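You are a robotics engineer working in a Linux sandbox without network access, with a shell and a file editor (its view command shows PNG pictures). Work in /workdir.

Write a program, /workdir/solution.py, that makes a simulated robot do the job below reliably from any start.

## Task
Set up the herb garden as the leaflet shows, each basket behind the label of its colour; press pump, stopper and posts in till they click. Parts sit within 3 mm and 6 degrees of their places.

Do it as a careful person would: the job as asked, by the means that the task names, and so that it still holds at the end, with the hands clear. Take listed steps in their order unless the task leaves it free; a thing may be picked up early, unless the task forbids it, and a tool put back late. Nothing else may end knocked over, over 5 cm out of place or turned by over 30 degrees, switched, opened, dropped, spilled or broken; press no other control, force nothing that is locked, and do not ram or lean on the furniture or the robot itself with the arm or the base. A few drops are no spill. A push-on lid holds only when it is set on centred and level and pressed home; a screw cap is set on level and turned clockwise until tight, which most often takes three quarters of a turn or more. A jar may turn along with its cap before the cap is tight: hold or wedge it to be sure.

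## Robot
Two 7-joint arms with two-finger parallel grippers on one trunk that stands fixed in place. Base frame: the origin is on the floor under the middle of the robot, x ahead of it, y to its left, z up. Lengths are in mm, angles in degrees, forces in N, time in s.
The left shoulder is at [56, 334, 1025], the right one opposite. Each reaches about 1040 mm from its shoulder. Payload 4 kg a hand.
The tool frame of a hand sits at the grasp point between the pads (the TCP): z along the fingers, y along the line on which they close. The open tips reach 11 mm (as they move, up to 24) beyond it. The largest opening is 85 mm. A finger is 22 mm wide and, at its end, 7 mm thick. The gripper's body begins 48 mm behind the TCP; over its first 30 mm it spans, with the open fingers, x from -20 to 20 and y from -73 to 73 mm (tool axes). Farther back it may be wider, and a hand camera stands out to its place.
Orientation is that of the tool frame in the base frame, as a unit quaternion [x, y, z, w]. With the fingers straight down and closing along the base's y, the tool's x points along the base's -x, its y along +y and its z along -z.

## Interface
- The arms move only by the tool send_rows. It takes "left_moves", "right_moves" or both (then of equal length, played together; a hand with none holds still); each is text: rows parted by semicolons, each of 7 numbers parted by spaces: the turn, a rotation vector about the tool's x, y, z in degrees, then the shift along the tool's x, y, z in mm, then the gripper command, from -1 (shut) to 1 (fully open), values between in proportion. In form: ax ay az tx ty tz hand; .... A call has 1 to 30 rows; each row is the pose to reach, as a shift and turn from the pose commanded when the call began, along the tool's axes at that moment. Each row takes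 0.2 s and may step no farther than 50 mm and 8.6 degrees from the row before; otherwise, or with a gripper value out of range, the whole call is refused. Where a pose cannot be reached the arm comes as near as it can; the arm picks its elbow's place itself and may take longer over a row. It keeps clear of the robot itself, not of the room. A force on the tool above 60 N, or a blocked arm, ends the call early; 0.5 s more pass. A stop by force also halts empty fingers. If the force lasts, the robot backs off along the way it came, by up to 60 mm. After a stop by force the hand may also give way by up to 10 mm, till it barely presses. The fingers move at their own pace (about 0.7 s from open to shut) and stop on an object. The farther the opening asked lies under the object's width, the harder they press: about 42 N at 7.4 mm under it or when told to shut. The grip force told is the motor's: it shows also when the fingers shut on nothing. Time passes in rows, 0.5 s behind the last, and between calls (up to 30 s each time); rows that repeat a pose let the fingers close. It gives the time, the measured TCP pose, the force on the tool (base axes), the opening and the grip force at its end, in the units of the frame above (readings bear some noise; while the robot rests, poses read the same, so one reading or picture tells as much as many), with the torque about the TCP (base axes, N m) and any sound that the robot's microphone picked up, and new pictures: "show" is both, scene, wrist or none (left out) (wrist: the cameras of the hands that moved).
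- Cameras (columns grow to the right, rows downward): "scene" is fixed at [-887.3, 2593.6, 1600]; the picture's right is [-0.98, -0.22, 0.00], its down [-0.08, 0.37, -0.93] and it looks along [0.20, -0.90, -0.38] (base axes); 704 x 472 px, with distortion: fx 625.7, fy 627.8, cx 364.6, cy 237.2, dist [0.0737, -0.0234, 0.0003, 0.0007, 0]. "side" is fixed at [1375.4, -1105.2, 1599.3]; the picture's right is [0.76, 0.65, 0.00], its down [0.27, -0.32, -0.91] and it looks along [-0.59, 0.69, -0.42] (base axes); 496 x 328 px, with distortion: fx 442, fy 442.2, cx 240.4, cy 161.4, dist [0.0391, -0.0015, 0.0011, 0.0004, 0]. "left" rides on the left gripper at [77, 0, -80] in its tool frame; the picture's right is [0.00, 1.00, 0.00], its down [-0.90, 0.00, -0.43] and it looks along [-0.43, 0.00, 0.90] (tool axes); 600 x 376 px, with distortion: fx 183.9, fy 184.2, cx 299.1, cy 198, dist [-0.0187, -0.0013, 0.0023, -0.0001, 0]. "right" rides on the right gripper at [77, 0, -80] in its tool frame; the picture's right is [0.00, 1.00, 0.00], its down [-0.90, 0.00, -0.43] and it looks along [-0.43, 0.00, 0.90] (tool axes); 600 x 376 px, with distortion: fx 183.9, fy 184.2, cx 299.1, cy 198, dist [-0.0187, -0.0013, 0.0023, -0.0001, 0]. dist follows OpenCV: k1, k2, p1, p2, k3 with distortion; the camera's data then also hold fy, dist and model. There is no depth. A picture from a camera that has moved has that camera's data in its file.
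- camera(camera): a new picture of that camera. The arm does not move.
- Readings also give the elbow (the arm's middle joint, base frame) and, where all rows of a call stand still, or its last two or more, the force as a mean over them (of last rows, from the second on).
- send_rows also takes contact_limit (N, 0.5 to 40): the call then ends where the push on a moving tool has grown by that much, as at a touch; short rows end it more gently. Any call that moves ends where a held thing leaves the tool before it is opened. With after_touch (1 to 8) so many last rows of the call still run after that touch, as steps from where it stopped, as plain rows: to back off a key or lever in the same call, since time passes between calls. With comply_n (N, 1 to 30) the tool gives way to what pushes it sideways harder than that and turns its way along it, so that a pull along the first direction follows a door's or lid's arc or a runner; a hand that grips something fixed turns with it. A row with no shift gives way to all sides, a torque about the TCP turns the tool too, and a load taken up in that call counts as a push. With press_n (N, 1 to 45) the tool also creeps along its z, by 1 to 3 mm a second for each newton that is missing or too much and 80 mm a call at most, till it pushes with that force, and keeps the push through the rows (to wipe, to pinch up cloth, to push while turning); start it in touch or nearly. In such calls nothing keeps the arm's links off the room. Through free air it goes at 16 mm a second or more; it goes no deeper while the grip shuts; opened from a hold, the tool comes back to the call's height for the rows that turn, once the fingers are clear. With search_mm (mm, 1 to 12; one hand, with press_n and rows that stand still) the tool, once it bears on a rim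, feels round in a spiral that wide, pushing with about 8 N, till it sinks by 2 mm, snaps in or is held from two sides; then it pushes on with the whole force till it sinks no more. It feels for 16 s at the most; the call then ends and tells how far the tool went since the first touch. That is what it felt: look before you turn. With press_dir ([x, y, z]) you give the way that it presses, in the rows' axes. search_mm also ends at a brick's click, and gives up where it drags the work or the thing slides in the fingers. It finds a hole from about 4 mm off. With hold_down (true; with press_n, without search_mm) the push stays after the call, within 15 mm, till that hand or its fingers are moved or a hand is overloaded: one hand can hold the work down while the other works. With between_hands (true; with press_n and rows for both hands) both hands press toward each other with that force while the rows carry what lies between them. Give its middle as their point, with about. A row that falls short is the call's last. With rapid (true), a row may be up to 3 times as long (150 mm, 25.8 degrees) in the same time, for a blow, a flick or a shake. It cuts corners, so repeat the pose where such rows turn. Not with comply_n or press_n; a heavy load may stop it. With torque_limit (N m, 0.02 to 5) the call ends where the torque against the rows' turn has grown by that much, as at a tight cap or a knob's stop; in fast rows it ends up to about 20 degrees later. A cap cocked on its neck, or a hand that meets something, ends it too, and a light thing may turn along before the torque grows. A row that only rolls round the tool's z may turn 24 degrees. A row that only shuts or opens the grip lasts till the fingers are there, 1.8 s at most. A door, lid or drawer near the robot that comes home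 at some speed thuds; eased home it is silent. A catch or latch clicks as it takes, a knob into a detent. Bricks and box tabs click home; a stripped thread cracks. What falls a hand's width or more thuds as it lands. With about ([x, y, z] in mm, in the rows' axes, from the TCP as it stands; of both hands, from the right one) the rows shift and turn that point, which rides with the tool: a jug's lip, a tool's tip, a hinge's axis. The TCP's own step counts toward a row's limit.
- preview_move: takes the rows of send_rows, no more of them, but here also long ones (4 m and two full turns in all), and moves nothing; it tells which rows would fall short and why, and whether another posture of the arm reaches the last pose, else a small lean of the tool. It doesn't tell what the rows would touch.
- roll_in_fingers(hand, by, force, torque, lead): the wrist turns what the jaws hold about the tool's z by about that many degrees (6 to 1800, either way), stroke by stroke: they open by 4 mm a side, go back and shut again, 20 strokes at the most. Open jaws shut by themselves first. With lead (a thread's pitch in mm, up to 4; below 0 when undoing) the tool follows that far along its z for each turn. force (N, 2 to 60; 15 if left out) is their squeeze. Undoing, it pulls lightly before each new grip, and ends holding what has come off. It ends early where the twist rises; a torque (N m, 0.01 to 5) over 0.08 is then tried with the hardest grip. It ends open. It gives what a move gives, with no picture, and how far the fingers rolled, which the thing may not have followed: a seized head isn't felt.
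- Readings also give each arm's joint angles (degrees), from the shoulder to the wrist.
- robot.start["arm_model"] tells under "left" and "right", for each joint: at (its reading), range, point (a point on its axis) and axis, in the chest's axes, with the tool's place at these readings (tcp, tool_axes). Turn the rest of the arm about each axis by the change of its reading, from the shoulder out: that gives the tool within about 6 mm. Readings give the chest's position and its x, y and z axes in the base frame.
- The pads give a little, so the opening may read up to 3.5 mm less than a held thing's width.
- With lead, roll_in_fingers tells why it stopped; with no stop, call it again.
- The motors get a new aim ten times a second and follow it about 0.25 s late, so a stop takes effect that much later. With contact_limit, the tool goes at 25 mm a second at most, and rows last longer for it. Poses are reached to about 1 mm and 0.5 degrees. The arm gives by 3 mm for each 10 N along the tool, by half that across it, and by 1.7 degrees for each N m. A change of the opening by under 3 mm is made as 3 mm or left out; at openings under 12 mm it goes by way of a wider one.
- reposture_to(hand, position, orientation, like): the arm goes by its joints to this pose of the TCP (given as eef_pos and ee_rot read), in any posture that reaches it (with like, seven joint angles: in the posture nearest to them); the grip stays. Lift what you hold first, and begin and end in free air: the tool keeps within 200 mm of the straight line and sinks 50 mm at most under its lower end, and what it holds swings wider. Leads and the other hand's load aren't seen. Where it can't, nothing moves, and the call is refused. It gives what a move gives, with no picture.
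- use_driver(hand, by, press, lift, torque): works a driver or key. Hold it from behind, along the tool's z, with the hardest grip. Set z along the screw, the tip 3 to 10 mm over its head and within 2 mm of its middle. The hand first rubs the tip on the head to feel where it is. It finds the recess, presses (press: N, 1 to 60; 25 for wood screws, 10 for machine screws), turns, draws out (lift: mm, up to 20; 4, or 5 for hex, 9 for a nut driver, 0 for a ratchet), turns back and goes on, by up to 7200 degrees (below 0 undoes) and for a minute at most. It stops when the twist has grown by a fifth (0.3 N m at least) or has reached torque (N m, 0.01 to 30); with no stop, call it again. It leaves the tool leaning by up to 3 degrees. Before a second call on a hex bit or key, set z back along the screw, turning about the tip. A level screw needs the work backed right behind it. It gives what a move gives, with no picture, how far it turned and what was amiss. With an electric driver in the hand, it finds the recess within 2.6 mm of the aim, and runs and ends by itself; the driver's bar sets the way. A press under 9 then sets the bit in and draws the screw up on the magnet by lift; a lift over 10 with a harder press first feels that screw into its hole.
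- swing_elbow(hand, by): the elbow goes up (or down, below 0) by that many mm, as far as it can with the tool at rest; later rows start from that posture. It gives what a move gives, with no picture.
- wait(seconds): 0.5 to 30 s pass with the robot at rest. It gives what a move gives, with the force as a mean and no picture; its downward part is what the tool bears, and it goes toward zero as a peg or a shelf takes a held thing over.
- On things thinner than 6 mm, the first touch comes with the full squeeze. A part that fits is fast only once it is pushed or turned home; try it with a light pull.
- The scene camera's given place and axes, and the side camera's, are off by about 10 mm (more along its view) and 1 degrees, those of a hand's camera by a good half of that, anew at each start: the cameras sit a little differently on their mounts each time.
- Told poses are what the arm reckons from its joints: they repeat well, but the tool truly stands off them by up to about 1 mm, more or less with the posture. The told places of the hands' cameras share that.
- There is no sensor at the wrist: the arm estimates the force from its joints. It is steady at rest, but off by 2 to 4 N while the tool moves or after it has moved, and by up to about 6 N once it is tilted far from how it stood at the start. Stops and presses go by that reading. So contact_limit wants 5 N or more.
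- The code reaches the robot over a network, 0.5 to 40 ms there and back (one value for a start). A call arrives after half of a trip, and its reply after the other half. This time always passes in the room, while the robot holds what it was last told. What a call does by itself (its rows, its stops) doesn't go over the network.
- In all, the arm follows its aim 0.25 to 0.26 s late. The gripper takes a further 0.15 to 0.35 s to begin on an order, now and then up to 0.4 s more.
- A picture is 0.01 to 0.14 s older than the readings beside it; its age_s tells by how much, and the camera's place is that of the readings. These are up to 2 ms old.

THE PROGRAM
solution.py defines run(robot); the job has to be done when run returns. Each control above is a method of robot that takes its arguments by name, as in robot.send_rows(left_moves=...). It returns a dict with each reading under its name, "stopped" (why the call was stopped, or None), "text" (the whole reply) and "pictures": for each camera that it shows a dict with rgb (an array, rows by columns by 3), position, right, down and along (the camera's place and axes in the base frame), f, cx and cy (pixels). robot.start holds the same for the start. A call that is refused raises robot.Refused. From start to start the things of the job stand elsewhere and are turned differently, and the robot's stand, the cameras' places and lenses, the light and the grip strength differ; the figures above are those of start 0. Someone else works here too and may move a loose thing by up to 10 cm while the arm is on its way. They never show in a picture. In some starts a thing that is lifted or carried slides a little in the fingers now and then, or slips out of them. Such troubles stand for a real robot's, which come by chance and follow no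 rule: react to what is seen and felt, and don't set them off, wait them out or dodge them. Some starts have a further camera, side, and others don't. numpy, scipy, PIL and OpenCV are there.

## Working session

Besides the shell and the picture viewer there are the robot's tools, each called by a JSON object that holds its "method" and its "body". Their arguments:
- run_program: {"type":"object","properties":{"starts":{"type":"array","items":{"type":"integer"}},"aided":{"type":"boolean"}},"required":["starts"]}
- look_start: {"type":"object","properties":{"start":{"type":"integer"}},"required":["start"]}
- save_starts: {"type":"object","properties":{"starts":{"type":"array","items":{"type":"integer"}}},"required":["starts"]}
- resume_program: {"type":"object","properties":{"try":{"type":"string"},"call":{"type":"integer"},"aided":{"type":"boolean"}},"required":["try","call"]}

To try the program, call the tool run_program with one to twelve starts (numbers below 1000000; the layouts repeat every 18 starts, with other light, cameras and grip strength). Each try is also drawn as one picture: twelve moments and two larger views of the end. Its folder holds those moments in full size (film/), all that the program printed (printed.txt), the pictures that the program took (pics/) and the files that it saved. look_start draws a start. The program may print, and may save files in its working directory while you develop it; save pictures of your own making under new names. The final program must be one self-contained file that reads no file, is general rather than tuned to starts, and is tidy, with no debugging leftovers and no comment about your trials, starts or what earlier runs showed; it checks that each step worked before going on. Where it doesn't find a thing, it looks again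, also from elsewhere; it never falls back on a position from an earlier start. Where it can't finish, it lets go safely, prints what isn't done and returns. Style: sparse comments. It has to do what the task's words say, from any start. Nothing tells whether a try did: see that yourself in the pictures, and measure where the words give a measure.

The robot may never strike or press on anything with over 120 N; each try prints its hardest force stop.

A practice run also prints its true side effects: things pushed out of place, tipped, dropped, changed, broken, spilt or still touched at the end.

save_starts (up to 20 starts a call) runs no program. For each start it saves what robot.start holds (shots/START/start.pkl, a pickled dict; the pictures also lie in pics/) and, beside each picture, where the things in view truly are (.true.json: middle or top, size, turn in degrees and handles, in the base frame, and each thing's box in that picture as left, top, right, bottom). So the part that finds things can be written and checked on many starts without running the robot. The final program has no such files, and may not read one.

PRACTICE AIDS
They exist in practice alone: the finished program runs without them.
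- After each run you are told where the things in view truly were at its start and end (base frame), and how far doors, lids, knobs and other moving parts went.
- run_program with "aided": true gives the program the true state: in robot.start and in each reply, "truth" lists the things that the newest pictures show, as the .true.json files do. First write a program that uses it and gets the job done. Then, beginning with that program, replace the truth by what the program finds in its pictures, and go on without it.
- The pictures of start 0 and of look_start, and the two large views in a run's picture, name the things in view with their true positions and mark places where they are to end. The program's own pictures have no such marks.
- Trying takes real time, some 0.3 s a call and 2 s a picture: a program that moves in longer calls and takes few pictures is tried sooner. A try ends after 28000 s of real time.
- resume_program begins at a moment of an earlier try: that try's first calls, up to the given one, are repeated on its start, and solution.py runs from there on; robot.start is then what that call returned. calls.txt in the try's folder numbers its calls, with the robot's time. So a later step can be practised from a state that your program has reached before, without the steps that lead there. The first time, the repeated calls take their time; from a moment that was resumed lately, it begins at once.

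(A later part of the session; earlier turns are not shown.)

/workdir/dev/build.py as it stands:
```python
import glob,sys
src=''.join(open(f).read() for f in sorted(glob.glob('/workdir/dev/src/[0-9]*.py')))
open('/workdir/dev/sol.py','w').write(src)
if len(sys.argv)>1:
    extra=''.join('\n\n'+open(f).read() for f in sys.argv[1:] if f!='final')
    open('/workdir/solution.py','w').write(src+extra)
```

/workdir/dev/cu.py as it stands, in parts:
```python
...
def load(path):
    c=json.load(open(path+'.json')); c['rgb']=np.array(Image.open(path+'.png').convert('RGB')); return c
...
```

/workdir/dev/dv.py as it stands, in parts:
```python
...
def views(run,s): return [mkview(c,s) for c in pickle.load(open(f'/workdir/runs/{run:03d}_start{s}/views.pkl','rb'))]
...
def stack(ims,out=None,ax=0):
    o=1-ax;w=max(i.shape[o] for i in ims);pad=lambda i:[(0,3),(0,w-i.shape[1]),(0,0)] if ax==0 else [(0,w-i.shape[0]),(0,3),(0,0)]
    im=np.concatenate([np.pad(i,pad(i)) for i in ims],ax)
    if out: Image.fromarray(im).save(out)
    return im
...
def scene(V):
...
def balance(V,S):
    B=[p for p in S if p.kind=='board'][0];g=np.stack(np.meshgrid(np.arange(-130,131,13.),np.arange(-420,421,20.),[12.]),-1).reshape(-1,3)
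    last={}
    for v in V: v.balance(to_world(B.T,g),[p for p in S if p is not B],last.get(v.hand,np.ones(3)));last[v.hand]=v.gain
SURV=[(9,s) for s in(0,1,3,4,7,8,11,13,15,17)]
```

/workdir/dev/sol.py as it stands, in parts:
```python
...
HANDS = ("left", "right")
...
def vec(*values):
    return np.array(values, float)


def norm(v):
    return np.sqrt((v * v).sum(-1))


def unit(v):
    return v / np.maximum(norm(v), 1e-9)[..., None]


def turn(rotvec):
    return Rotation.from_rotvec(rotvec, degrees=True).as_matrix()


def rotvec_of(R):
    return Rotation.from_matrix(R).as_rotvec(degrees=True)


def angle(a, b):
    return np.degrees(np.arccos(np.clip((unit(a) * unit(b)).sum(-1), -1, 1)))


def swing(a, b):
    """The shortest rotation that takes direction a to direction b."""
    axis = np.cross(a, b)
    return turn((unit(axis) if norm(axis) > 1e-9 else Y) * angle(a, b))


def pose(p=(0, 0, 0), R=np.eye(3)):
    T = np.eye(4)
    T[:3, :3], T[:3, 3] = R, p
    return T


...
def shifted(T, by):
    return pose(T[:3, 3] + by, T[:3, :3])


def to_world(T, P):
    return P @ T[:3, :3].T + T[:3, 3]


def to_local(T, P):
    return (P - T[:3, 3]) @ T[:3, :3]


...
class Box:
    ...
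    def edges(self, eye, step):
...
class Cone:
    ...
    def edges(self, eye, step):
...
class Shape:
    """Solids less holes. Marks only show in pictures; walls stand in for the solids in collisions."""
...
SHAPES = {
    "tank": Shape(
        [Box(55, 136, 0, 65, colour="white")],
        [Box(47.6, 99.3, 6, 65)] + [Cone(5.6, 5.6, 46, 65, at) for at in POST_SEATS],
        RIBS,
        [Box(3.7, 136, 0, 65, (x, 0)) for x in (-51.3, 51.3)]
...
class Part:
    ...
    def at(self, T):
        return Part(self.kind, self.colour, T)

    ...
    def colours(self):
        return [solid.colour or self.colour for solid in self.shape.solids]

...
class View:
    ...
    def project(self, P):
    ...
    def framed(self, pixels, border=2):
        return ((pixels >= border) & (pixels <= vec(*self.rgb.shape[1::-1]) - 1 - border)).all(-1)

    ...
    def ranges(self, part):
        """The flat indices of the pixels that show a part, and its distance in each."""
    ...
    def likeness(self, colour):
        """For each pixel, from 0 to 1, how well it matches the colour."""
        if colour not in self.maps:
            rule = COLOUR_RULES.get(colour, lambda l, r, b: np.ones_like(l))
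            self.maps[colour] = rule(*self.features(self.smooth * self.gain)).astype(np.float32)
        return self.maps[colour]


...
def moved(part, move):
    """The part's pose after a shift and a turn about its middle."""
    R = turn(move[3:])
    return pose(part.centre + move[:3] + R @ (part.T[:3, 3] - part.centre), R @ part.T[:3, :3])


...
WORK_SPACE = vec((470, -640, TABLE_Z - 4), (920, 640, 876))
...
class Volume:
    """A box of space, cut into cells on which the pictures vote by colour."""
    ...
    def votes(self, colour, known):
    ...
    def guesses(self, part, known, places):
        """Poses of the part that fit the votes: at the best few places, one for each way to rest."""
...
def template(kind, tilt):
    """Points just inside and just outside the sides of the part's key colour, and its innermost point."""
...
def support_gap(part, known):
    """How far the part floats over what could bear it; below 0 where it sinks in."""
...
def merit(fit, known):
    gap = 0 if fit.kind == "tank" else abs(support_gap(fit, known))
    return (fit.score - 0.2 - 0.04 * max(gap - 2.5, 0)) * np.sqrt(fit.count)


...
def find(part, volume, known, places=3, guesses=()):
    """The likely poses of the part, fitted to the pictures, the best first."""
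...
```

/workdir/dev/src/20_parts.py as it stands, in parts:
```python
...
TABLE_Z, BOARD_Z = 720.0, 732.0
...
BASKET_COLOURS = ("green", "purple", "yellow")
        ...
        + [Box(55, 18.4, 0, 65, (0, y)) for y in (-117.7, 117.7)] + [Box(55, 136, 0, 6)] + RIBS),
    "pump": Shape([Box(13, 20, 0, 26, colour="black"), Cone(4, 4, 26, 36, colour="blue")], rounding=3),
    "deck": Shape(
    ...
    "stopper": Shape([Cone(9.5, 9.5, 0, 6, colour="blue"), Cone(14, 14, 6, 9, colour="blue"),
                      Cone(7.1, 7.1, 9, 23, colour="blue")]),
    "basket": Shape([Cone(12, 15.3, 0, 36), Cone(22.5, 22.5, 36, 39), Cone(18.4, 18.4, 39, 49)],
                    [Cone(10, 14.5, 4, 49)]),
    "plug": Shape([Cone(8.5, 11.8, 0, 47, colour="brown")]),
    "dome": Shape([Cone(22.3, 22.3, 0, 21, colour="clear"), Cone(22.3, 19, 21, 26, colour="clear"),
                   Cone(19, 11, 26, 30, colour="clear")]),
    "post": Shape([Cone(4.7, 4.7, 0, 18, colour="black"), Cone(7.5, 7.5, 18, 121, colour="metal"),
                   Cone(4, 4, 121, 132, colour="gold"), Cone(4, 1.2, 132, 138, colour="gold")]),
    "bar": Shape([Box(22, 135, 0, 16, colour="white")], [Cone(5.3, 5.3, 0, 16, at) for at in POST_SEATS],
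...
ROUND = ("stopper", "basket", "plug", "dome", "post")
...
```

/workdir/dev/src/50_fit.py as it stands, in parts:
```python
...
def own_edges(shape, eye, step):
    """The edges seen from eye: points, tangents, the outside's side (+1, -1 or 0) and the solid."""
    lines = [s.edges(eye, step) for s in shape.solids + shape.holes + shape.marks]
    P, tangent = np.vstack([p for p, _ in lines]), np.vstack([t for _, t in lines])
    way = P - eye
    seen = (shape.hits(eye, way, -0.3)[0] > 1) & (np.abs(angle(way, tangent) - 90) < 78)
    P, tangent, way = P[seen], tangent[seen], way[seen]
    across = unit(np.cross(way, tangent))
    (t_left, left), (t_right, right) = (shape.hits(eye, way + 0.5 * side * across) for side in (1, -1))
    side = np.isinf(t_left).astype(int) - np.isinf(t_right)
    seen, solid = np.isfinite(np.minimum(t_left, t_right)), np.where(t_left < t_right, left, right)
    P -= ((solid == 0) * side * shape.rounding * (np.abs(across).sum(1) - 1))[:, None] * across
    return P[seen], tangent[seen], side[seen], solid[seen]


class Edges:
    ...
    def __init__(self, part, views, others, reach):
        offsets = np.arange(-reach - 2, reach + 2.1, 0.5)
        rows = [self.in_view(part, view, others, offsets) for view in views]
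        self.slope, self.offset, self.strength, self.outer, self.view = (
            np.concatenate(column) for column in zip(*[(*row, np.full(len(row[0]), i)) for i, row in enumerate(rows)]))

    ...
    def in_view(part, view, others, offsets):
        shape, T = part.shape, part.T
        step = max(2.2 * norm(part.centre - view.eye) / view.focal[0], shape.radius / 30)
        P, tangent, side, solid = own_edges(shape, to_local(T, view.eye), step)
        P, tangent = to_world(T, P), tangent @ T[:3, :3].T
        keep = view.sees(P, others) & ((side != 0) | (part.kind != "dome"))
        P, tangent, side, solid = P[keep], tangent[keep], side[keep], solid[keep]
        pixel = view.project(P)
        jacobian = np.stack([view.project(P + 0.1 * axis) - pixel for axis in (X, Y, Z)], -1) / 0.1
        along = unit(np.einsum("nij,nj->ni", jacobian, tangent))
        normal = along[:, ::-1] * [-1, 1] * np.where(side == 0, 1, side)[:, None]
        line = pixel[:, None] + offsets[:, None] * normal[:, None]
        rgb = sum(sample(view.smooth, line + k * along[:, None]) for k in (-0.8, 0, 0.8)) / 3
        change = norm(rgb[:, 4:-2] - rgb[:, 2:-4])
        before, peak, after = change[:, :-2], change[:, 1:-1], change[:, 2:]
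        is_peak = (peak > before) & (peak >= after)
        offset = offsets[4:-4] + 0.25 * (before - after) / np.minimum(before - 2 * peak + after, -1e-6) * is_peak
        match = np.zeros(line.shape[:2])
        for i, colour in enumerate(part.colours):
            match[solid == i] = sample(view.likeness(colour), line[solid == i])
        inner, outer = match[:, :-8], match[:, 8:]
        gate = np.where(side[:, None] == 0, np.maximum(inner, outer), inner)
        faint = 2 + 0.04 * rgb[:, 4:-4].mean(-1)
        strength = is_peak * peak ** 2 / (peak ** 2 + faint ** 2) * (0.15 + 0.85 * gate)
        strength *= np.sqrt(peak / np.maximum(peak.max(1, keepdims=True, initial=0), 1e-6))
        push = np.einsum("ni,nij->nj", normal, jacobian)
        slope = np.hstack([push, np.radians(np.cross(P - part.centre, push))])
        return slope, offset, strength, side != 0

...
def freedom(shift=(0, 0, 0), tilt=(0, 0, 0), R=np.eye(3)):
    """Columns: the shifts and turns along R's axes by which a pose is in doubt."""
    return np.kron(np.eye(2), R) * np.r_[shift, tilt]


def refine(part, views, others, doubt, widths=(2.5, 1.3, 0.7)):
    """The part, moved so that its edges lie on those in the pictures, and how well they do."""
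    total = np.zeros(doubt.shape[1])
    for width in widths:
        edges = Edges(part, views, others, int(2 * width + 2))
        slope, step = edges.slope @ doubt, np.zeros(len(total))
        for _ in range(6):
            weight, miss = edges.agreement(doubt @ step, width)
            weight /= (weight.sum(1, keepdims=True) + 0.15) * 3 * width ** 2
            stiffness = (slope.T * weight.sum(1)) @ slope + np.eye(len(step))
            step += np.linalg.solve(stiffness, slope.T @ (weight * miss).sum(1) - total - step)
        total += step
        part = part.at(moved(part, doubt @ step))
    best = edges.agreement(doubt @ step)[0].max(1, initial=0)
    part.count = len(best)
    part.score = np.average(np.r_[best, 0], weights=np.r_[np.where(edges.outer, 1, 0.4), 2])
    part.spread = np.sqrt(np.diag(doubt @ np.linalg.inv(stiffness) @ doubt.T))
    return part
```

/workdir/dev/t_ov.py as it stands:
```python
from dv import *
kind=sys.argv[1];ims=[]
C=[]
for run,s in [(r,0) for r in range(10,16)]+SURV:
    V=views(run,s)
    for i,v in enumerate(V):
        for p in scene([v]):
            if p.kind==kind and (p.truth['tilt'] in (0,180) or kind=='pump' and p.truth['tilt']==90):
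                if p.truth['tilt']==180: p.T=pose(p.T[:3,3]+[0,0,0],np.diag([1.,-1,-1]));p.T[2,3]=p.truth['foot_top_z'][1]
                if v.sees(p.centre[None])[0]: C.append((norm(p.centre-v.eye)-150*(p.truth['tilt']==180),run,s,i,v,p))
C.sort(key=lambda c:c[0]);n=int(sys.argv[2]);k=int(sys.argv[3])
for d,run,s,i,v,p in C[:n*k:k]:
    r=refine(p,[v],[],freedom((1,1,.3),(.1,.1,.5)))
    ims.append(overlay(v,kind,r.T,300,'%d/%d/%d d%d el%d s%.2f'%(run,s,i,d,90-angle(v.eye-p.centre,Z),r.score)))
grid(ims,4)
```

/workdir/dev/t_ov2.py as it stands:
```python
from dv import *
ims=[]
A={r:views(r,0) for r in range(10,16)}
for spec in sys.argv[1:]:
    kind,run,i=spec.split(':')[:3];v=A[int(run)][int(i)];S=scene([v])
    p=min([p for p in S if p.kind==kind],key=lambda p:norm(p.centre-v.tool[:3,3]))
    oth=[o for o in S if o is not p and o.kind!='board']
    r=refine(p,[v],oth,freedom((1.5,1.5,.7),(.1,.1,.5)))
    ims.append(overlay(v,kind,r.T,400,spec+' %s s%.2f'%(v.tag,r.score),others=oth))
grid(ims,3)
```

View /workdir/tmp/a.png

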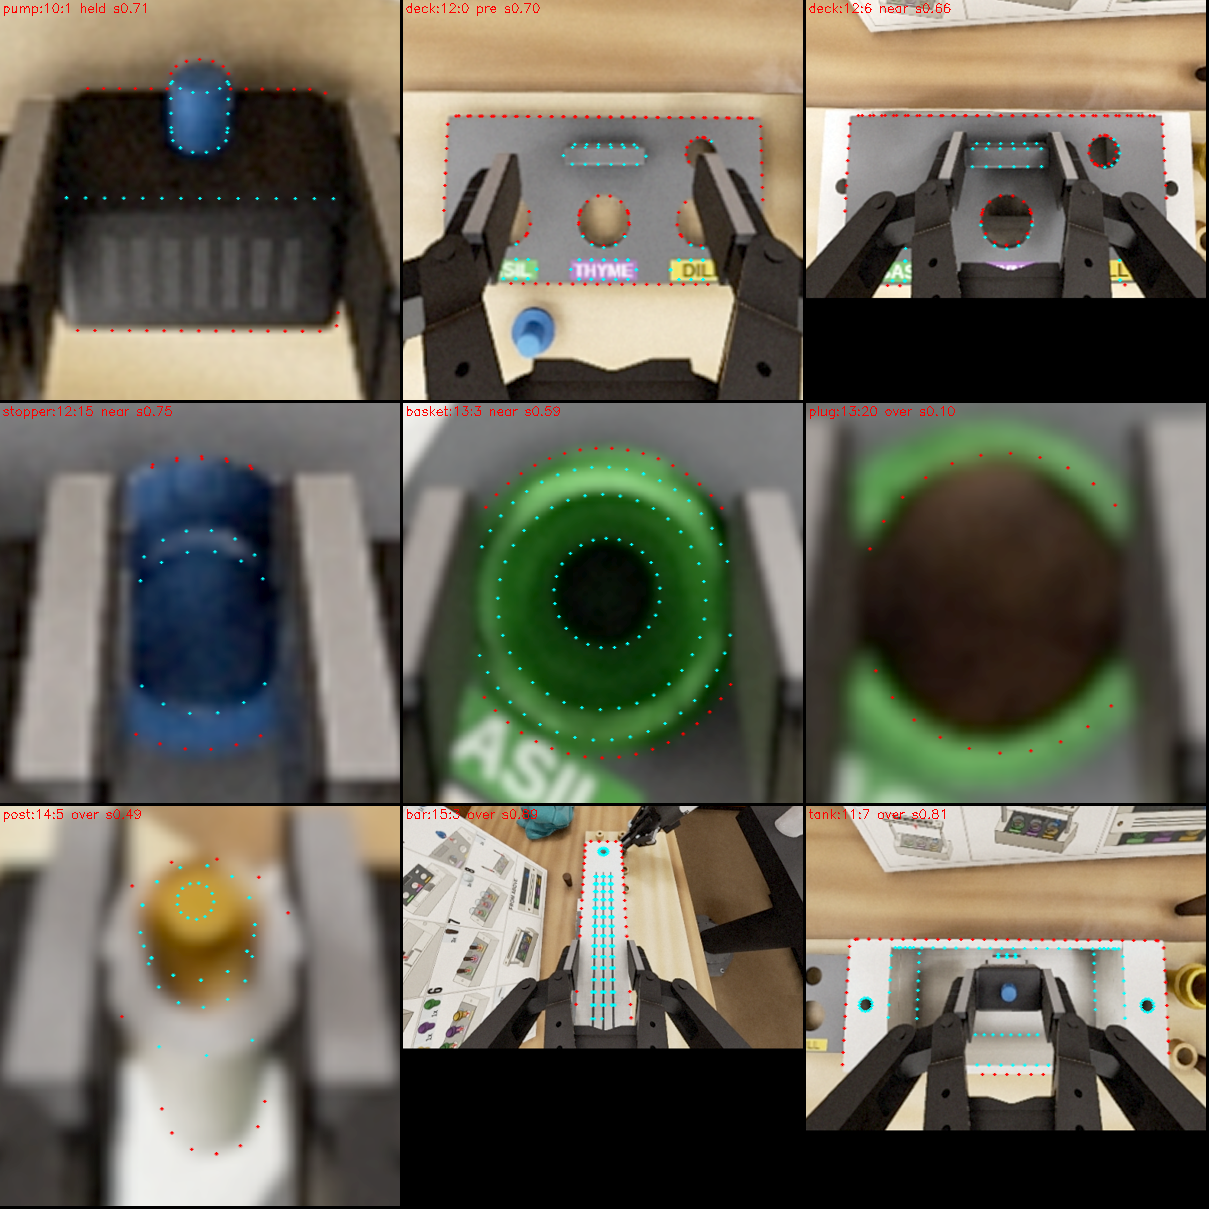

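```bash
cd /workdir/dev && python - <<'EOF'
s=open('src/50_fit.py').read()
s=s.replace('''    P -= ((solid == 0) * side * shape.rounding * (np.abs(across).sum(1) - 1))[:, None] * across
''','''    flat = norm(across[:, :2]) if isinstance(shape.solids[0], Cone) else np.abs(across[:, :2]).sum(1)
    P -= ((solid == 0) * side * shape.rounding * (flat + np.abs(across[:, 2]) - 1))[:, None] * across
''')
open('src/50_fit.py','w').write(s)
EOF
cat > t_tune.py <<'EOF'
from dv import *
kind=sys.argv[1]
MK={'plug':(lambda a:Shape([Cone(a[0],a[1],0,a[3],colour='brown')],rounding=a[2]),[8.5,11.8,2,47]),
'pump':(lambda a:Shape([Box(a[0],a[1],0,a[2],colour='black'),Cone(a[3],a[3],a[2],36,colour='blue')],rounding=a[4]),[13,20,26,4,3]),
'stopper':(lambda a:Shape([Cone(a[0],a[0],0,a[1],colour='blue'),Cone(a[2],a[2],a[1],a[3],colour='blue'),Cone(a[4],a[4],a[3],a[5],colour='blue')]),[9.5,6,14,9,7.1,23]),
'basket':(lambda a:Shape([Cone(a[0],a[1],0,36),Cone(a[2],a[2],36,39),Cone(a[3],a[3],39,a[5])],[Cone(10,a[4],4,a[5])]),[12,15.3,22.5,18.4,14.5,49]),
'post':(lambda a:Shape([Cone(4.7,4.7,0,18,colour='black'),Cone(a[0],a[0],18,a[1],colour='metal'),Cone(a[2],a[2],a[1],a[3],colour='gold'),Cone(a[2],a[4],a[3],138,colour='gold')]),[7.5,121,4,132,1.2]),
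'dome':(lambda a:Shape([Cone(a[0],a[0],0,a[1],colour='clear'),Cone(a[0],a[2],a[1],26,colour='clear'),Cone(a[2],a[3],26,a[4],colour='clear')]),[22.3,21,19,11,30])}
mk,a=MK[kind];a=vec(*a);cases=[]
for run,s in SURV:
    V=views(run,s);S=scene(V);balance(V,S)
    for p in [p for p in S if p.kind==kind and p.truth['tilt'] in (0,90)][:2]:
        for h in HANDS:
            W=[v for v in V if v.hand==h and norm(v.eye-p.centre)<430]
            if len(W)>2: cases.append((p,W,[o for o in S if o is not p and norm(o.centre-p.centre)<o.shape.radius+150]))
cases=cases[::max(len(cases)//12,1)]
def ev(a):
    SHAPES[kind]=mk(a);r=[refine(p.at(p.T),W,o,freedom((2,2,2),(.01,.01,1)),(1,.7)) for p,W,o in cases]
    return np.mean([f.score for f in r]),np.mean([f.T[2,3]-c[0].T[2,3] for f,c in zip(r,cases)])
best,dz=ev(a);print(kind,len(cases),a,round(best,3),round(dz,2))
for st in (.8,.4,.2):
    for i in range(len(a)):
        for sg in(1,-1):
            ok=0
            while 1:
                b=a.copy();b[i]+=sg*st;e,d=ev(b)
                if e<best+.001: break
                a,best,dz,ok=b,e,d,1
            if ok: break
print(kind,a,round(best,3),round(dz,2))
EOF
(for k in plug pump stopper; do python t_tune.py $k; done > /tmp/f1.txt & sleep 2; for k in basket post dome; do python t_tune.py $k; done > /tmp/f2.txt; wait); cat /tmp/f1.txt /tmp/f2.txt
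```

```text
plug 13 [ 8.5 11.8  2.  47. ] 0.743 -0.26
plug [ 8.3 12.2  2.4 46.2] 0.759 0.29
pump 12 [13. 20. 26.  4.  3.] 0.654 -1.19
pump [12.2 19.8 26.   3.2  3. ] 0.665 -0.49
stopper 14 [ 9.5  6.  14.   9.   7.1 23. ] 0.786 -1.06
stopper [ 9.5  7.8 14.   9.   6.7 23. ] 0.812 -1.42
basket 20 [12.  15.3 22.5 18.4 14.5 49. ] 0.654 -0.59
basket [12.  15.3 22.3 18.4 14.9 48.2] 0.668 -0.18
post 20 [  7.5 121.    4.  132.    1.2] 0.557 0.98
post [  7.5 122.2   4.4 131.2   2.2] 0.585 -0.09
dome 15 [22.3 21.  19.  11.  30. ] 0.62 -0.27
dome [22.1 20.6 19.8 11.  30. ] 0.633 -0.48
```

```bash
cd /workdir/dev && python - <<'EOF'
s=open('src/20_parts.py').read()
s=s.replace('Box(13, 20, 0, 26, colour="black"), Cone(4, 4, 26','Box(12.7, 20, 0, 26, colour="black"), Cone(3.8, 3.8, 26')
s=s.replace('Shape([Cone(8.5, 11.8, 0, 47, colour="brown")])','Shape([Cone(8.4, 12, 0, 46.6, colour="brown")], rounding=2.2)')
s=s.replace('Cone(7.1, 7.1, 9, 23,','Cone(7, 7, 9, 22.5,')
s=s.replace('Cone(18.4, 18.4, 39, 49)','Cone(18.4, 18.4, 39, 48.6)').replace('Cone(10, 14.5, 4, 49)','Cone(10, 14.8, 4, 48.6)')
s=s.replace('Cone(4, 4, 121, 132, colour="gold"), Cone(4, 1.2, 132, 138','Cone(4.2, 4.2, 121, 132, colour="gold"), Cone(4.2, 2, 132, 138')
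s=s.replace('Cone(22.3, 19, 21, 26','Cone(22.3, 19.5, 21, 26').replace('Cone(19, 11, 26, 30','Cone(19.5, 11, 26, 30')
open('src/20_parts.py','w').write(s)
EOF
(python t_find.py 0 1 3 4 7 > /tmp/f1.txt &  sleep 2; python t_find.py 8 11 13 15 17 > /tmp/f2.txt; wait); cat /tmp/f1.txt /tmp/f2.txt | grep -v tank; python - <<'EOF'
import json,glob
for s in range(18):
    o=set()
    for f in glob.glob(f'/workdir/shots/{s}/pics/*.true.json'):
        for t in json.load(open(f))['things']:
            if 'size' not in t or 'leaf' in t['name']: o.add(str((t['name'],t['centre'],t.get('corners'),t.get('top_z'))))
    print(s,o)
EOF
```

```text
start 0 2.9
   bar            [ 0.38  1.44 -0.34] tilt 0/0 rot 0.1 0.70 m42.9 0.60 m34.4(20,0) 10 6.5s
   pump           [ 0.6   1.36 -0.15] tilt 90/90 rot 180.0 0.62 m10.5 0.53 m9.3(7,3) 18 3.6s
start 1 4.0
   pump           [ 0.27  1.47 -0.23] tilt 90/90 rot 180.0 0.71 m13.0 0.58 m10.6(7,3) 18 3.2s
start 3 2.9
start 4 3.5
   pump           [ 1.89  0.66 -1.78] tilt 90/90 rot 180.0 0.58 m10.1 0.52 m8.4(6,1) 18 3.0s
start 7 3.6
start 8 3.9
   bar            [ 1.15  0.05 -1.3 ] tilt 0/0 rot 179.6 0.68 m37.7 0.60 m30.8(11,2) 10 6.3s
   pump           [ 0.45 -0.28 -1.03] tilt 90/90 rot 180.0 0.58 m10.9 0.50 m9.4(7,3) 18 3.5s
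start 11 3.6
   pump           [ 0.59 -0.4  -0.81] tilt 90/90 rot 180.0 0.60 m9.4 0.50 m7.8(7,2) 18 3.3s
   dome           [ 0.67 -0.53 -1.42] tilt 21/27  0.58 m10.8 0.51 m5.7(7,161) 12 1.9s
start 13 3.6
start 15 3.0
   yellow basket  [-14.02 -29.37  15.79] tilt 73/0  0.11 m-2.2 0.66 m-2.5(35,0) 11 2.3s
   stopper        [ 0.   -0.62 -1.08] tilt 0/0  0.72 m10.0 0.58 m8.9(6,173) 12 2.5s
   dome           [-0.94 -0.45 -1.69] tilt 9/17  0.52 m2.8 0.45 m1.2(7,160) 12 2.5s
start 17 3.5
   pump           [-3.42 -2.38  4.65] tilt 0/90 rot 90.0 0.42 m6.3 0.26 m0.1(8,96) 18 3.4s
0 set()
1 set()
2 set()
3 set()
4 set()
5 set()
6 set()
7 set()
8 set()
9 set()
10 set()
11 set()
12 set()
13 set()
14 set()
15 set()
16 set()
17 set()
```

```bash
cd /workdir/dev && python - <<'EOF'
s=open('src/50_fit.py').read()
s=s.replace('''self.slope, self.offset, self.strength, self.outer, self.view = (
            np.concatenate(column) for column in zip(*[(*row, np.full(len(row[0]), i)) for i, row in enumerate(rows)]))''','''self.slope, self.offset, self.strength, outer, colour = (np.concatenate(column) for column in zip(*rows))
        share = np.bincount(colour, minlength=1) / max(len(colour), 1)
        self.weight = np.where(outer, 1, 0.4) * np.clip(0.3 / share[colour], 1, 4)''')
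s=s.replace('return slope, offset, strength, side != 0','return slope, offset, strength, side != 0, np.array([part.colours.index(c) for c in part.colours])[solid]')
s=s.replace('weights=np.r_[np.where(edges.outer, 1, 0.4), 2])','weights=np.r_[edges.weight, 2])')
open('src/50_fit.py','w').write(s)
EOF
python - <<'EOF'
from dv import *
for s,k,c in ((17,'pump',None),(15,'basket','yellow')):
    V=views(9,s);S=scene(V);balance(V,S);vol=Volume(V,*WORK_SPACE);p=[p for p in S if p.kind==k and p.colour==c][0]
    known=[o for o in S if o.kind in('tank','board','deck','bar')]
    print(p.truth,[ (o.kind,o.centre) for o in known])
    for T in vol.guesses(Part(k,c),known,1): print('  g',to_world(T,p.shape.centre),T[:3,2],T[:3,1])
    for f in find(Part(k,c),vol,known,1): print(f.centre,f.T[:3,2],'%.2f %d %.1f %.1f'%(f.score,f.count,merit(f,known),support_gap(f,known)))
EOF
```

```text
{'name': 'water pump', 'centre': [598.0, 238.0, 745.0], 'size': [40.0, 26.0, 36.0], 'yaw': 133.0, 'tilt': 90, 'foot_top_z': [732.0, 758.0]} [('deck', array([684. , 394. , 746.5])), ('bar', array([520., 215., 736.])), ('board', array([670.,  35., 735.])), ('tank', array([754. ,  35. , 764.5]))]
  g [593.39 236.59 748.9 ] [0. 0. 1.] [-0.5   0.87  0.  ]
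  g [593.18 244.9  744.23] [0. 1. 0.] [-1.  0.  0.]
  g [597.3  232.37 740.82] [ 0.71 -0.71  0.  ] [-0.  0.  1.]
[594.55 235.77 749.73] [-0.05  0.01  1.  ] 0.42 810 6.3 -1.5
[594.56 235.77 749.78] [-0.05  0.01  1.  ] 0.42 811 6.2 -1.4
[593.87 240.39 742.97] [-0.04  0.99 -0.11] 0.23 600 0.5 -2.8
[597.62 235.09 738.1 ] [ 0.77 -0.62 -0.16] 0.26 616 -1.1 -5.2
[591.3  239.27 738.4 ] [-0.75  0.66  0.06] 0.24 554 -1.1 -4.8
[593.48 232.63 743.23] [-0.03 -0.99  0.11] 0.20 755 -3.3 -5.4
{'name': 'dill basket', 'centre': [765.0, -253.0, 756.0], 'size': [45.0, 45.0, 49.0], 'yaw': -90.0, 'tilt': 0, 'foot_top_z': [732.0, 781.0]} [('deck', array([742. , 314. , 746.5])), ('bar', array([570., 205., 740.])), ('board', array([670., -65., 735.])), ('tank', array([754. , -65. , 764.5]))]
  g [ 762.17 -253.71  757.02] [0. 0. 1.] [0. 1. 0.]
  g [ 760.29 -248.66  764.8 ] [-0.   -0.5   0.87] [ 1. -0.  0.]
  g [ 769.96 -258.    768.1 ] [-0.84  0.48  0.26] [-0.5  -0.87  0.  ]
  g [ 765.83 -253.71  778.98] [ 0.  0. -1.] [0. 1. 0.]
[ 764.69 -254.33  755.57] [-0.01  0.01  1.  ] 0.66 1202 15.9 -0.9
[ 761.8  -250.51  759.54] [ 0.2  -0.41  0.89] 0.43 1287 8.2 0.5
[ 774.01 -258.92  761.82] [-0.78  0.4   0.48] 0.42 1242 0.6 7.7
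[ 763.92 -254.44  781.43] [ 0.08 -0.   -1.  ] 0.46 1036 -19.0 23.7
```

```bash
cd /workdir/dev && grep -h tank /tmp/f1.txt /tmp/f2.txt; python - <<'EOF'
from dv import *
ims=[]
for s in (15,7):
    V=views(9,s);S=scene(V);balance(V,S);vol=Volume(V,*WORK_SPACE)
    vt=vol.votes('white',[]);im=np.uint8(255*vt[:,:,19])[::-1,::-1];ims.append(cv2.resize(np.dstack([im]*3),None,fx=3,fy=3,interpolation=0))
    for T in vol.guesses(Part('tank'),[],3): print('  g',T[:3,3],T[:3,1])
print(template('tank',(0,0))[2],len(template('tank',(0,0))[0]))
stack(ims,'/workdir/tmp/a.png')
EOF
```

```text
   tank           [0.25 1.5  0.2 ] tilt 0/0 rot 0.1 0.57 m30.4 0.34 m11.4(36,0) 3 2.3s
   tank           [ 0.64  0.96 -0.05] tilt 0/0 rot 0.1 0.60 m32.2  1 1.0s
   tank           [-1.22 -0.18 -0.14] tilt 0/0 rot 0.0 0.60 m32.4 0.33 m10.4(53,0) 3 1.4s
   tank           [ 1.14  0.53 -0.7 ] tilt 0/0 rot 0.1 0.57 m29.0  1 0.9s
   tank           [ 0.99  0.28 -0.54] tilt 0/0 rot 0.0 0.68 m38.6  1 1.0s
   tank           [ 0.8  -0.54 -0.67] tilt 0/0 rot 0.0 0.66 m37.1  1 1.0s
   tank           [-0.19 -0.15 -0.16] tilt 0/0 rot 0.0 0.57 m30.0  1 1.0s
   tank           [-0.63 -0.57 -0.19] tilt 0/0 rot 0.1 0.60 m31.7 0.35 m12.4(36,0) 3 1.6s
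   tank           [ -1.39 -60.6    5.42] tilt 0/0 rot 0.0 0.21 m0.7 0.19 m-0.7(68,0) 3 1.4s
   tank           [0.06 1.51 0.69] tilt 0/0 rot 0.0 0.54 m28.4  1 0.9s
  g [714.68 -67.48 735.  ] [0. 1. 0.]
  g [ 754.68 -131.48  735.  ] [0. 1. 0.]
  g [ 754.68 -195.48  735.  ] [0. 1. 0.]
  g [754.68  84.52 735.  ] [0. 1. 0.]
[51.32 -4.52 61.  ] 96
```

View /workdir/tmp/a.png

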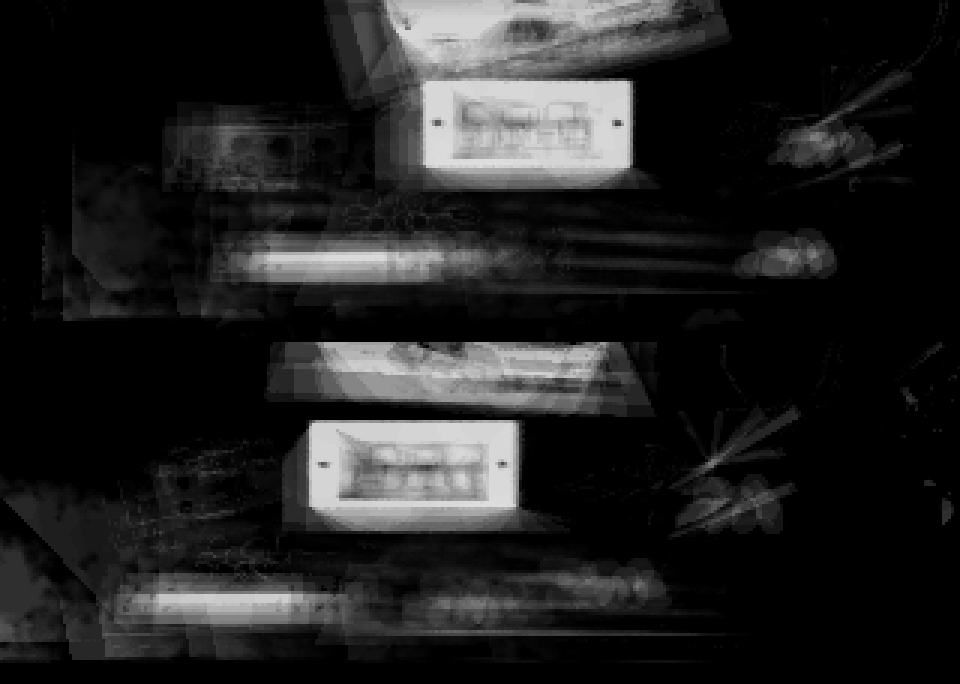

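```bash
cd /workdir/dev && cat > src/55_find.py <<'EOF'


# ---------------------------------------------------------------- finding a part

WORK_SPACE = vec((470, -640, TABLE_Z - 4), (920, 640, 876))
LOOK_ALIKE = [{"white", "clear"}, {"white", "grey"}, {"grey", "black"}, {"yellow", "gold"}]
# The ways that a part may rest, as turns about its own x and y.
ATTITUDES = {
    "tank": [(0, 0)],
    "deck": [(0, 0), (0, 165)],
    "bar": [(0, 0), (0, 22), (0, 90), (0, 180)],
    "pump": [(0, 0), (0, 90), (90, 0)],
    "stopper": [(0, 0), (0, 60), (0, 120), (0, 180)],
    "basket": [(0, 0), (0, 30), (0, 75), (0, 180)],
    "plug": [(0, 0), (0, 25), (0, 86), (0, 180)],
    "dome": [(0, 0), (0, 25), (0, 90), (0, 180)],
    "post": [(0, 0), (0, 90)],
}


class Volume:
    """A box of space, cut into cells on which the pictures vote by colour."""

    CELL = 4.0

    def __init__(self, views, low, high):
        axes = [np.arange(a, b, self.CELL, dtype=np.float32) for a, b in zip(low, high)]
        self.views, self.low, self.size = views, vec(*low), tuple(map(len, axes))
        cells = np.stack(np.meshgrid(*axes, indexing="ij"), -1).reshape(-1, 3)
        self.rays = []
        for view in views:
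            pixel = np.round(view.project(cells)).astype(np.int32)
            index = (pixel[:, 1] * view.rgb.shape[1] + pixel[:, 0]) * view.framed(pixel, 1)
            self.rays.append((index, norm(cells - view.eye).astype(np.float16)))

    def votes(self, colour, known):
        yes, count = np.zeros((2, np.prod(self.size)), np.float32)
        for view, (index, far) in zip(self.views, self.rays):
            free = np.where(view.fingers, 0, 9999).astype(np.float32).ravel()
            free[0] = 0
            for part in known:
                pixels, distance = view.ranges(part)
                alike = any(c == colour or {c, colour} in LOOK_ALIKE for c in part.colours)
                free[pixels] = 0 if alike else np.minimum(free[pixels], distance)
            seen = far < free.take(index)
            yes += seen * view.likeness(colour).take(index)
            count += seen
        return (yes / (count + 0.15 * len(self.views))).reshape(self.size)

    def guesses(self, part, known, places):
        """Poses of the part that fit the votes: at the best few places, several ways to rest."""
        shape, votes = part.shape, self.votes(part.key_colour, known)
        stride = 2 if part.kind in ("tank", "deck", "bar") else 1
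        coarse = votes[::stride, ::stride, ::stride]
        around = ndimage.uniform_filter(coarse, (25, 25, 1) if stride > 1 else (17, 17, 1))
        best = np.argsort(around - coarse, axis=None)[:12000 if stride > 1 else 3000]
        cells = np.column_stack(np.unravel_index(best, coarse.shape)) * stride
        margin = int((2 * shape.radius + 10) / self.CELL)
        votes = np.pad(votes, margin, "edge")
        steps = np.array(votes.strides) // votes.itemsize
        start, anchors = ((cells + margin) @ steps)[:, None], self.low + cells * self.CELL
        starts, scores = [], []
        for tilt in ATTITUDES[part.kind]:
            inside, outside, anchor = template(part.kind, tilt)
            for yaw in yaws(part.kind, tilt):
                R = turn(yaw * Z) @ turn((*tilt, 0))
                within, without = (votes.take(start + np.round((P - anchor) @ R.T / self.CELL).astype(int) @ steps).mean(1)
                                   for P in (inside, outside))
                foot = anchors[:, 2] + ((shape.hull - anchor) @ R[2]).min()
                sunk = np.abs(foot - BOARD_Z) if part.kind == "tank" else TABLE_Z - foot
                scores.append(within - without - 0.02 * np.maximum(sunk - 3, 0))
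                starts.append((tilt, yaw, pose(-R @ anchor, R)))
        scores, found = np.array(scores), []
        first, apart = scores.max(), 45 if part.kind in ("pump", "post") else 90
        for _ in range(places):
            top = scores.max()
            if top < max(0.5 * first, 0.04):
                break
            near = np.flatnonzero(norm(anchors - anchors[scores.max(0).argmax()]) < np.clip(shape.radius, 22, 40))
            taken = []
            for i in np.argsort(-scores[:, near].max(1)):
                tilt, yaw, T = starts[i]
                j = near[scores[i, near].argmax()]
                if scores[i, j] > 0.65 * top and all(t != tilt or abs((y - yaw + 180) % 360 - 180) >= apart for t, y in taken):
                    taken.append((tilt, yaw))
                    found.append(shifted(T, anchors[j]))
            scores[:, near] = -1
        return found


def yaws(kind, tilt):
    if kind == "tank":
        return range(-40, 41, 4)
    if kind in ROUND and tilt[1] % 180 == 0:
        return [0]
    symmetric = kind in ("pump", "bar") and tilt[1] % 180 == tilt[0] == 0
    return range(0, 180 if symmetric else 360, {"deck": 6, "bar": 5, "post": 6}.get(kind, 15))


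@functools.cache
def template(kind, tilt):
    """Points just inside and just outside the sides of the part's key colour, and a point well within."""
    part = Part(kind, "green")
    body = Shape([s for s, c in zip(part.shape.solids, part.colours) if c == part.key_colour][:1 if kind == "deck" else 3])
    P = body.centre + (body.size + 14) * np.random.default_rng(0).uniform(-0.5, 0.5, (20000, 3))
    anchor = body.centre
    if kind == "tank":
        anchor, P[:, 2] = vec(25, 118, 61), 61
    distance = body.distance(P)
    normal = unit(np.stack([body.distance(P + 0.01 * axis) - distance for axis in (X, Y, Z)], -1))
    facing = normal @ turn((*tilt, 0)).T
    shell = (distance > 3) & (distance < 7) & (np.abs(facing[:, 2]) < 0.5)
    picks = np.concatenate([np.flatnonzero(shell & (facing @ side > 0.7))[:24] for side in (X, Y, -X, -Y)])
    return (P - (distance + 3)[:, None] * normal)[picks], P[picks], anchor


def support_gap(part, known):
    """How far the part floats over what could bear it; below 0 where it sinks in."""
    P = to_world(part.T, part.shape.skin)
    gaps = [P[:, 2].min() - TABLE_Z]
    for other in known:
        if other.kind in ("board", "tank", "deck", "bar"):
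            walls = other.shape.walls[:1] if other.kind == "board" else other.shape.walls
            gaps += [wall.distance(to_local(other.T, P)).min() for wall in walls]
    return min(gaps)


def merit(fit, known):
    gap = 0 if fit.kind == "tank" else abs(support_gap(fit, known))
    return (fit.score - 0.2 - 0.04 * max(gap - 2.5, 0)) * np.sqrt(fit.count)


def levelled(fit, views, known):
    """The fit set flat on one of its faces, where the pictures bear that out."""
    up = fit.T[2, :3]
    flat = np.round(up) * (Z if fit.kind in ROUND else 1)
    if flat.any() and angle(up, flat) < 12:
        start = fit.at(moved(fit, np.r_[0, 0, 0, rotvec_of(swing(fit.T[:3, :3] @ flat, Z))]))
        level = refine(start, views, known, freedom((3, 3, 3), (0, 0, 3)), (1.3, 0.7))
        if level.score > 0.93 * fit.score:
            return level
    return fit


def find(part, volume, known, places=3, guesses=()):
    """The pose of the part that suits the pictures best, as a fit; None if nothing has its colour."""
    doubt, rough = freedom((6, 6, 6), (10, 10, 10)), []
    for T in [*guesses, *volume.guesses(part, known, places)]:
        views = sorted(volume.views, key=lambda view: norm(view.eye - T[:3, 3]))[:9]
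        rough.append(refine(part.at(T), views[::1 + len(views) // 6], known, doubt, (4, 2.5, 1.5)))
    rough.sort(key=lambda fit: -merit(fit, known))
    distinct = [fit for i, fit in enumerate(rough) if all(misplacement(fit, other.T) > 3 for other in rough[:i])]
    fits = [refine(fit, volume.views, known, doubt) for fit in distinct[:4]]
    if not fits:
        return None
    return levelled(max(fits, key=lambda fit: merit(fit, known)), volume.views, known)
EOF
cat >> src/20_parts.py <<'EOF'


def symmetries(kind):
    """The turns about its z that leave a part looking the same."""
    step = 15 if kind in ROUND else 180 if kind in ("pump", "bar") else 360
    return np.array([pose(R=turn(yaw * Z)) for yaw in range(0, 360, step)])


def misplacement(part, T):
    """How far the part's ends lie from where they would be at pose T."""
    P = np.outer((0, 1), part.shape.size * Z) if part.kind in ROUND else part.shape.hull
    return min(norm(to_world(part.T, P) - to_world(T @ S, P)).max() for S in symmetries(part.kind)[:2])
EOF
cat > t_find.py <<'EOF'
from dv import *
ORDER=[('tank',None),('deck',None),('bar',None)]+[('basket',c) for c in BASKET_COLOURS]+[('pump',None),('stopper',None)]+[('plug',None)]*3+[('dome',None)]*3+[('post',None)]*2
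for run,s in SURV:
    if len(sys.argv)>1 and str(s) not in sys.argv[1:]: continue
    V=views(run,s);S=scene(V);balance(V,S);t=time.time();vol=Volume(V,*WORK_SPACE);known=[];sc=[]
    for k,c in ORDER:
        r=find(Part(k,c),vol,known)
        if not r: print('   none',k);continue
        p=min([p for p in S if p.kind==k and p.colour==c],key=lambda p:norm(p.centre-r.centre));known.append(r);sc.append(r.score)
        if k=='tank': known.append(Part('board',None,r.T@pose((-84,0,-12))))
        if norm(r.centre-p.centre)>3.5 or abs(angle(r.T[:3,2],Z)-p.truth['tilt'])>4 or k in('deck','tank') and misplacement(r,p.T)>4: print('  ',r.name.ljust(14),r.centre-p.centre,'tilt %.0f/%d'%(angle(r.T[:3,2],Z),p.truth['tilt']),'mis %.1f s%.2f'%(misplacement(r,p.T),r.score))
    print('start',s,'%.1f'%(time.time()-t),np.array(sc))
EOF
(python t_find.py 0 1 3 4 7 > /tmp/f1.txt &  sleep 2; python t_find.py 8 11 13 15 17 > /tmp/f2.txt; wait); cat /tmp/f1.txt /tmp/f2.txt
```

```text
start 0 37.6 [0.57 0.58 0.7  0.55 0.55 0.58 0.6  0.74 0.65 0.61 0.57 0.64 0.64 0.47 0.47 0.47]
start 1 39.8 [0.6  0.61 0.77 0.63 0.65 0.62 0.7  0.8  0.78 0.82 0.72 0.69 0.69 0.59 0.55 0.53]
start 3 37.5 [0.6  0.61 0.71 0.67 0.66 0.67 0.65 0.75 0.79 0.7  0.66 0.64 0.69 0.56 0.64 0.57]
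start 4 34.1 [0.57 0.57 0.58 0.56 0.57 0.55 0.58 0.68 0.61 0.63 0.61 0.51 0.47 0.46 0.43 0.42]
start 7 30.4 [0.68 0.58 0.79 0.68 0.69 0.67 0.62 0.81 0.68 0.65 0.53 0.66 0.68 0.68 0.58 0.5 ]
   deck           [ 1.65  0.6  -1.05] tilt 5/6 mis 9.8 s0.51
start 8 36.6 [0.66 0.51 0.68 0.65 0.66 0.64 0.56 0.72 0.81 0.73 0.77 0.61 0.66 0.65 0.6  0.58]
   dome           [ 0.63 -0.51 -1.32] tilt 22/27 mis 6.1 s0.57
start 11 39.0 [0.57 0.55 0.64 0.66 0.62 0.64 0.58 0.68 0.76 0.73 0.68 0.57 0.54 0.54 0.62 0.58]
start 13 36.8 [0.6  0.6  0.75 0.67 0.66 0.67 0.67 0.73 0.81 0.76 0.69 0.64 0.62 0.6  0.55 0.51]
start 15 36.0 [0.66 0.59 0.74 0.69 0.68 0.66 0.62 0.75 0.69 0.72 0.71 0.68 0.65 0.48 0.61 0.54]
start 17 31.5 [0.54 0.48 0.65 0.54 0.55 0.55 0.49 0.61 0.63 0.68 0.63 0.51 0.48 0.46 0.51 0.48]
```

```bash
cd /workdir/dev && grep -h -o "^[lr] [a-z]* .* q \[[^]]*\]" ../runs/01[0-4]_start0/printed.txt | sed 's/err.* q/q/' | awk '!s[$1 $2 $3]++' | head -40 | cut -c1-90; python - <<'EOF'
import pickle,glob,numpy as np
A=[pickle.load(open(f,'rb')) for f in glob.glob('/workdir/shots/*/start.pkl')]
for h in('left','right'):
    for k in('eef_pos','ee_rot','joint angles'):
        a=np.array([s[h+'_'+k] for s in A]);print(h,k,a.min(0),a.max(0))
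print(min(np.linalg.norm(np.subtract(s['left_eef_pos'],s['right_eef_pos'])) for s in A))
EOF
```

```text
l at [639.6 253.1 760.2] q [ 34  66  58  76 -56  68   5]
l grip 0 [639.6 253.1 760.3]  q [ 34  66  58  76 -56  68   5]
l spun [640.  250.3 820.4] q [  40   71   81   75  -70   86 -147]
l down [640.2 250.6 760.6] q [  40   76   78   76  -73   82 -146]
l grip 60 [640.2 250.6 760.6]  q [  40   76   78   76  -73   82 -146]
r  [ 600.2   19.7 1021.3]  q [ -24  116 -117   84   39   42   69]
l at [637.7 249.8 762.5] q [  54   74   77  112 -109   57 -113]
l turned [619.9 249.8 849.8] q [  65   86   84  136 -152   70   86]
l above [623.1 250.  757.9] q [  65  100   74  132 -168   70   84]
l down [623.  250.1 753. ] q [  66  100   73  131 -169   68   84]
l grip 56 [623. 250. 753.]  q [  66  100   73  131 -169   68   84]
l at [632.9 250.  763.2] q [  54   72   75  112 -108   55   69]
l over [771.2 134.8 858.7] q [ 51  72  82  74 -83  59  24]
l near [770.5 135.7 779.6] q [ 51  78  77  76 -89  54  28]
l touch [769.9 134.8 771. ] q [ 50  79  76  76 -90  53  29]
l press 8 [770.1 134.9 770.9]  q [ 51  79  76  76 -90  52  29]
l press 15 [770.2 134.9 770.7]  q [ 51  79  76  76 -90  52  29]
l press 25 [769.8 134.8 769.7]  q [ 51  79  76  76 -90  52  29]
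l press 35 [769.8 134.8 769.4]  q [ 51  78  75  77 -90  51  30]
l press 45 [770.2 134.8 768.3]  q [ 51  79  75  77 -91  50  30]
l off [772.1 135.3 834.2] q [ 50  73  78  74 -83  56  25]
l start [772.2 135.  834.3]  q [ 50  73  78  74 -83  56  25]
l up [772.1 135.6 894.4] q [ 50  69  82  71 -78  61  22]
l at [766.1 415.1 768.5] q [ 24  73  69  84 -99  56  67]
l lift [765.9 414.7 898.6] q [ 25  63  76  80 -86  65  57]
r  [597.1  82.  932.6]  q [-16  97 -57  93  87 -55  12]
r  [640.2  71.4 925.2]  q [ -6  94 -42  60 105 -79 -32]
l over [779.4 135.2 875.3] q [ 50  71  82  70 -80  61  22]
l near [779.4 135.9 838.8] q [ 50  73  79  72 -82  57  24]
l touch [780.3 134.9 826.3] q [ 50  74  79  73 -84  56  25]
l grip 66 [780.5 135.  826.1]  q [ 50  74  78  73 -84  56  26]
l off [780.7 134.3 921. ] q [ 49  68  83  68 -77  64  20]
l at [650.4 459.9 769.5] q [  23   68   69  106 -106   62   92]
l lift [650.  459.5 919.5] q [ 27  54  81 101 -85  66  76]
r  [639.3  80.5 933.4]  q [  -9  126 -118   60   14   53  107]
l over [777.8  70.7 882.6] q [ 53  73  85  64 -79  64  12]
l near [777.7  71.6 844. ] q [ 53  76  82  66 -81  60  14]
l touch [778.7  71.  833.9] q [ 53  77  83  66 -82  60  14]
l grip 34 [778.4  70.8 832.4]  q [ 54  76  82  68 -82  57  15]
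l off [780.3  71.  911.4] q [ 52  71  85  61 -76  66  10]
left eef_pos [373.6  41.5 991.2] [ 557.3  383.4 1099.2]
left ee_rot [-0.002  1.    -0.002 -0.001] [0.002 1.    0.001 0.002]
left joint angles [ -44.5   13.3  -80.1   47.5  -33.3   71.8 -157.4] [ 40.1  44.8  68.7  92.3  42.8  96.6 162.2]
right eef_pos [ 272.3 -701.7  991.6] [ 548.2  -69.1 1096.2]
right ee_rot [-0.002  1.    -0.002 -0.002] [0.003 1.    0.002 0.002]
right joint angles [ -53.5    4.6  -92.2   68.3  -35.4   72.1 -152.7] [ 42.   39.7  67.8  99.4  39.7  91.2 150.9]
337.26606707464657
```

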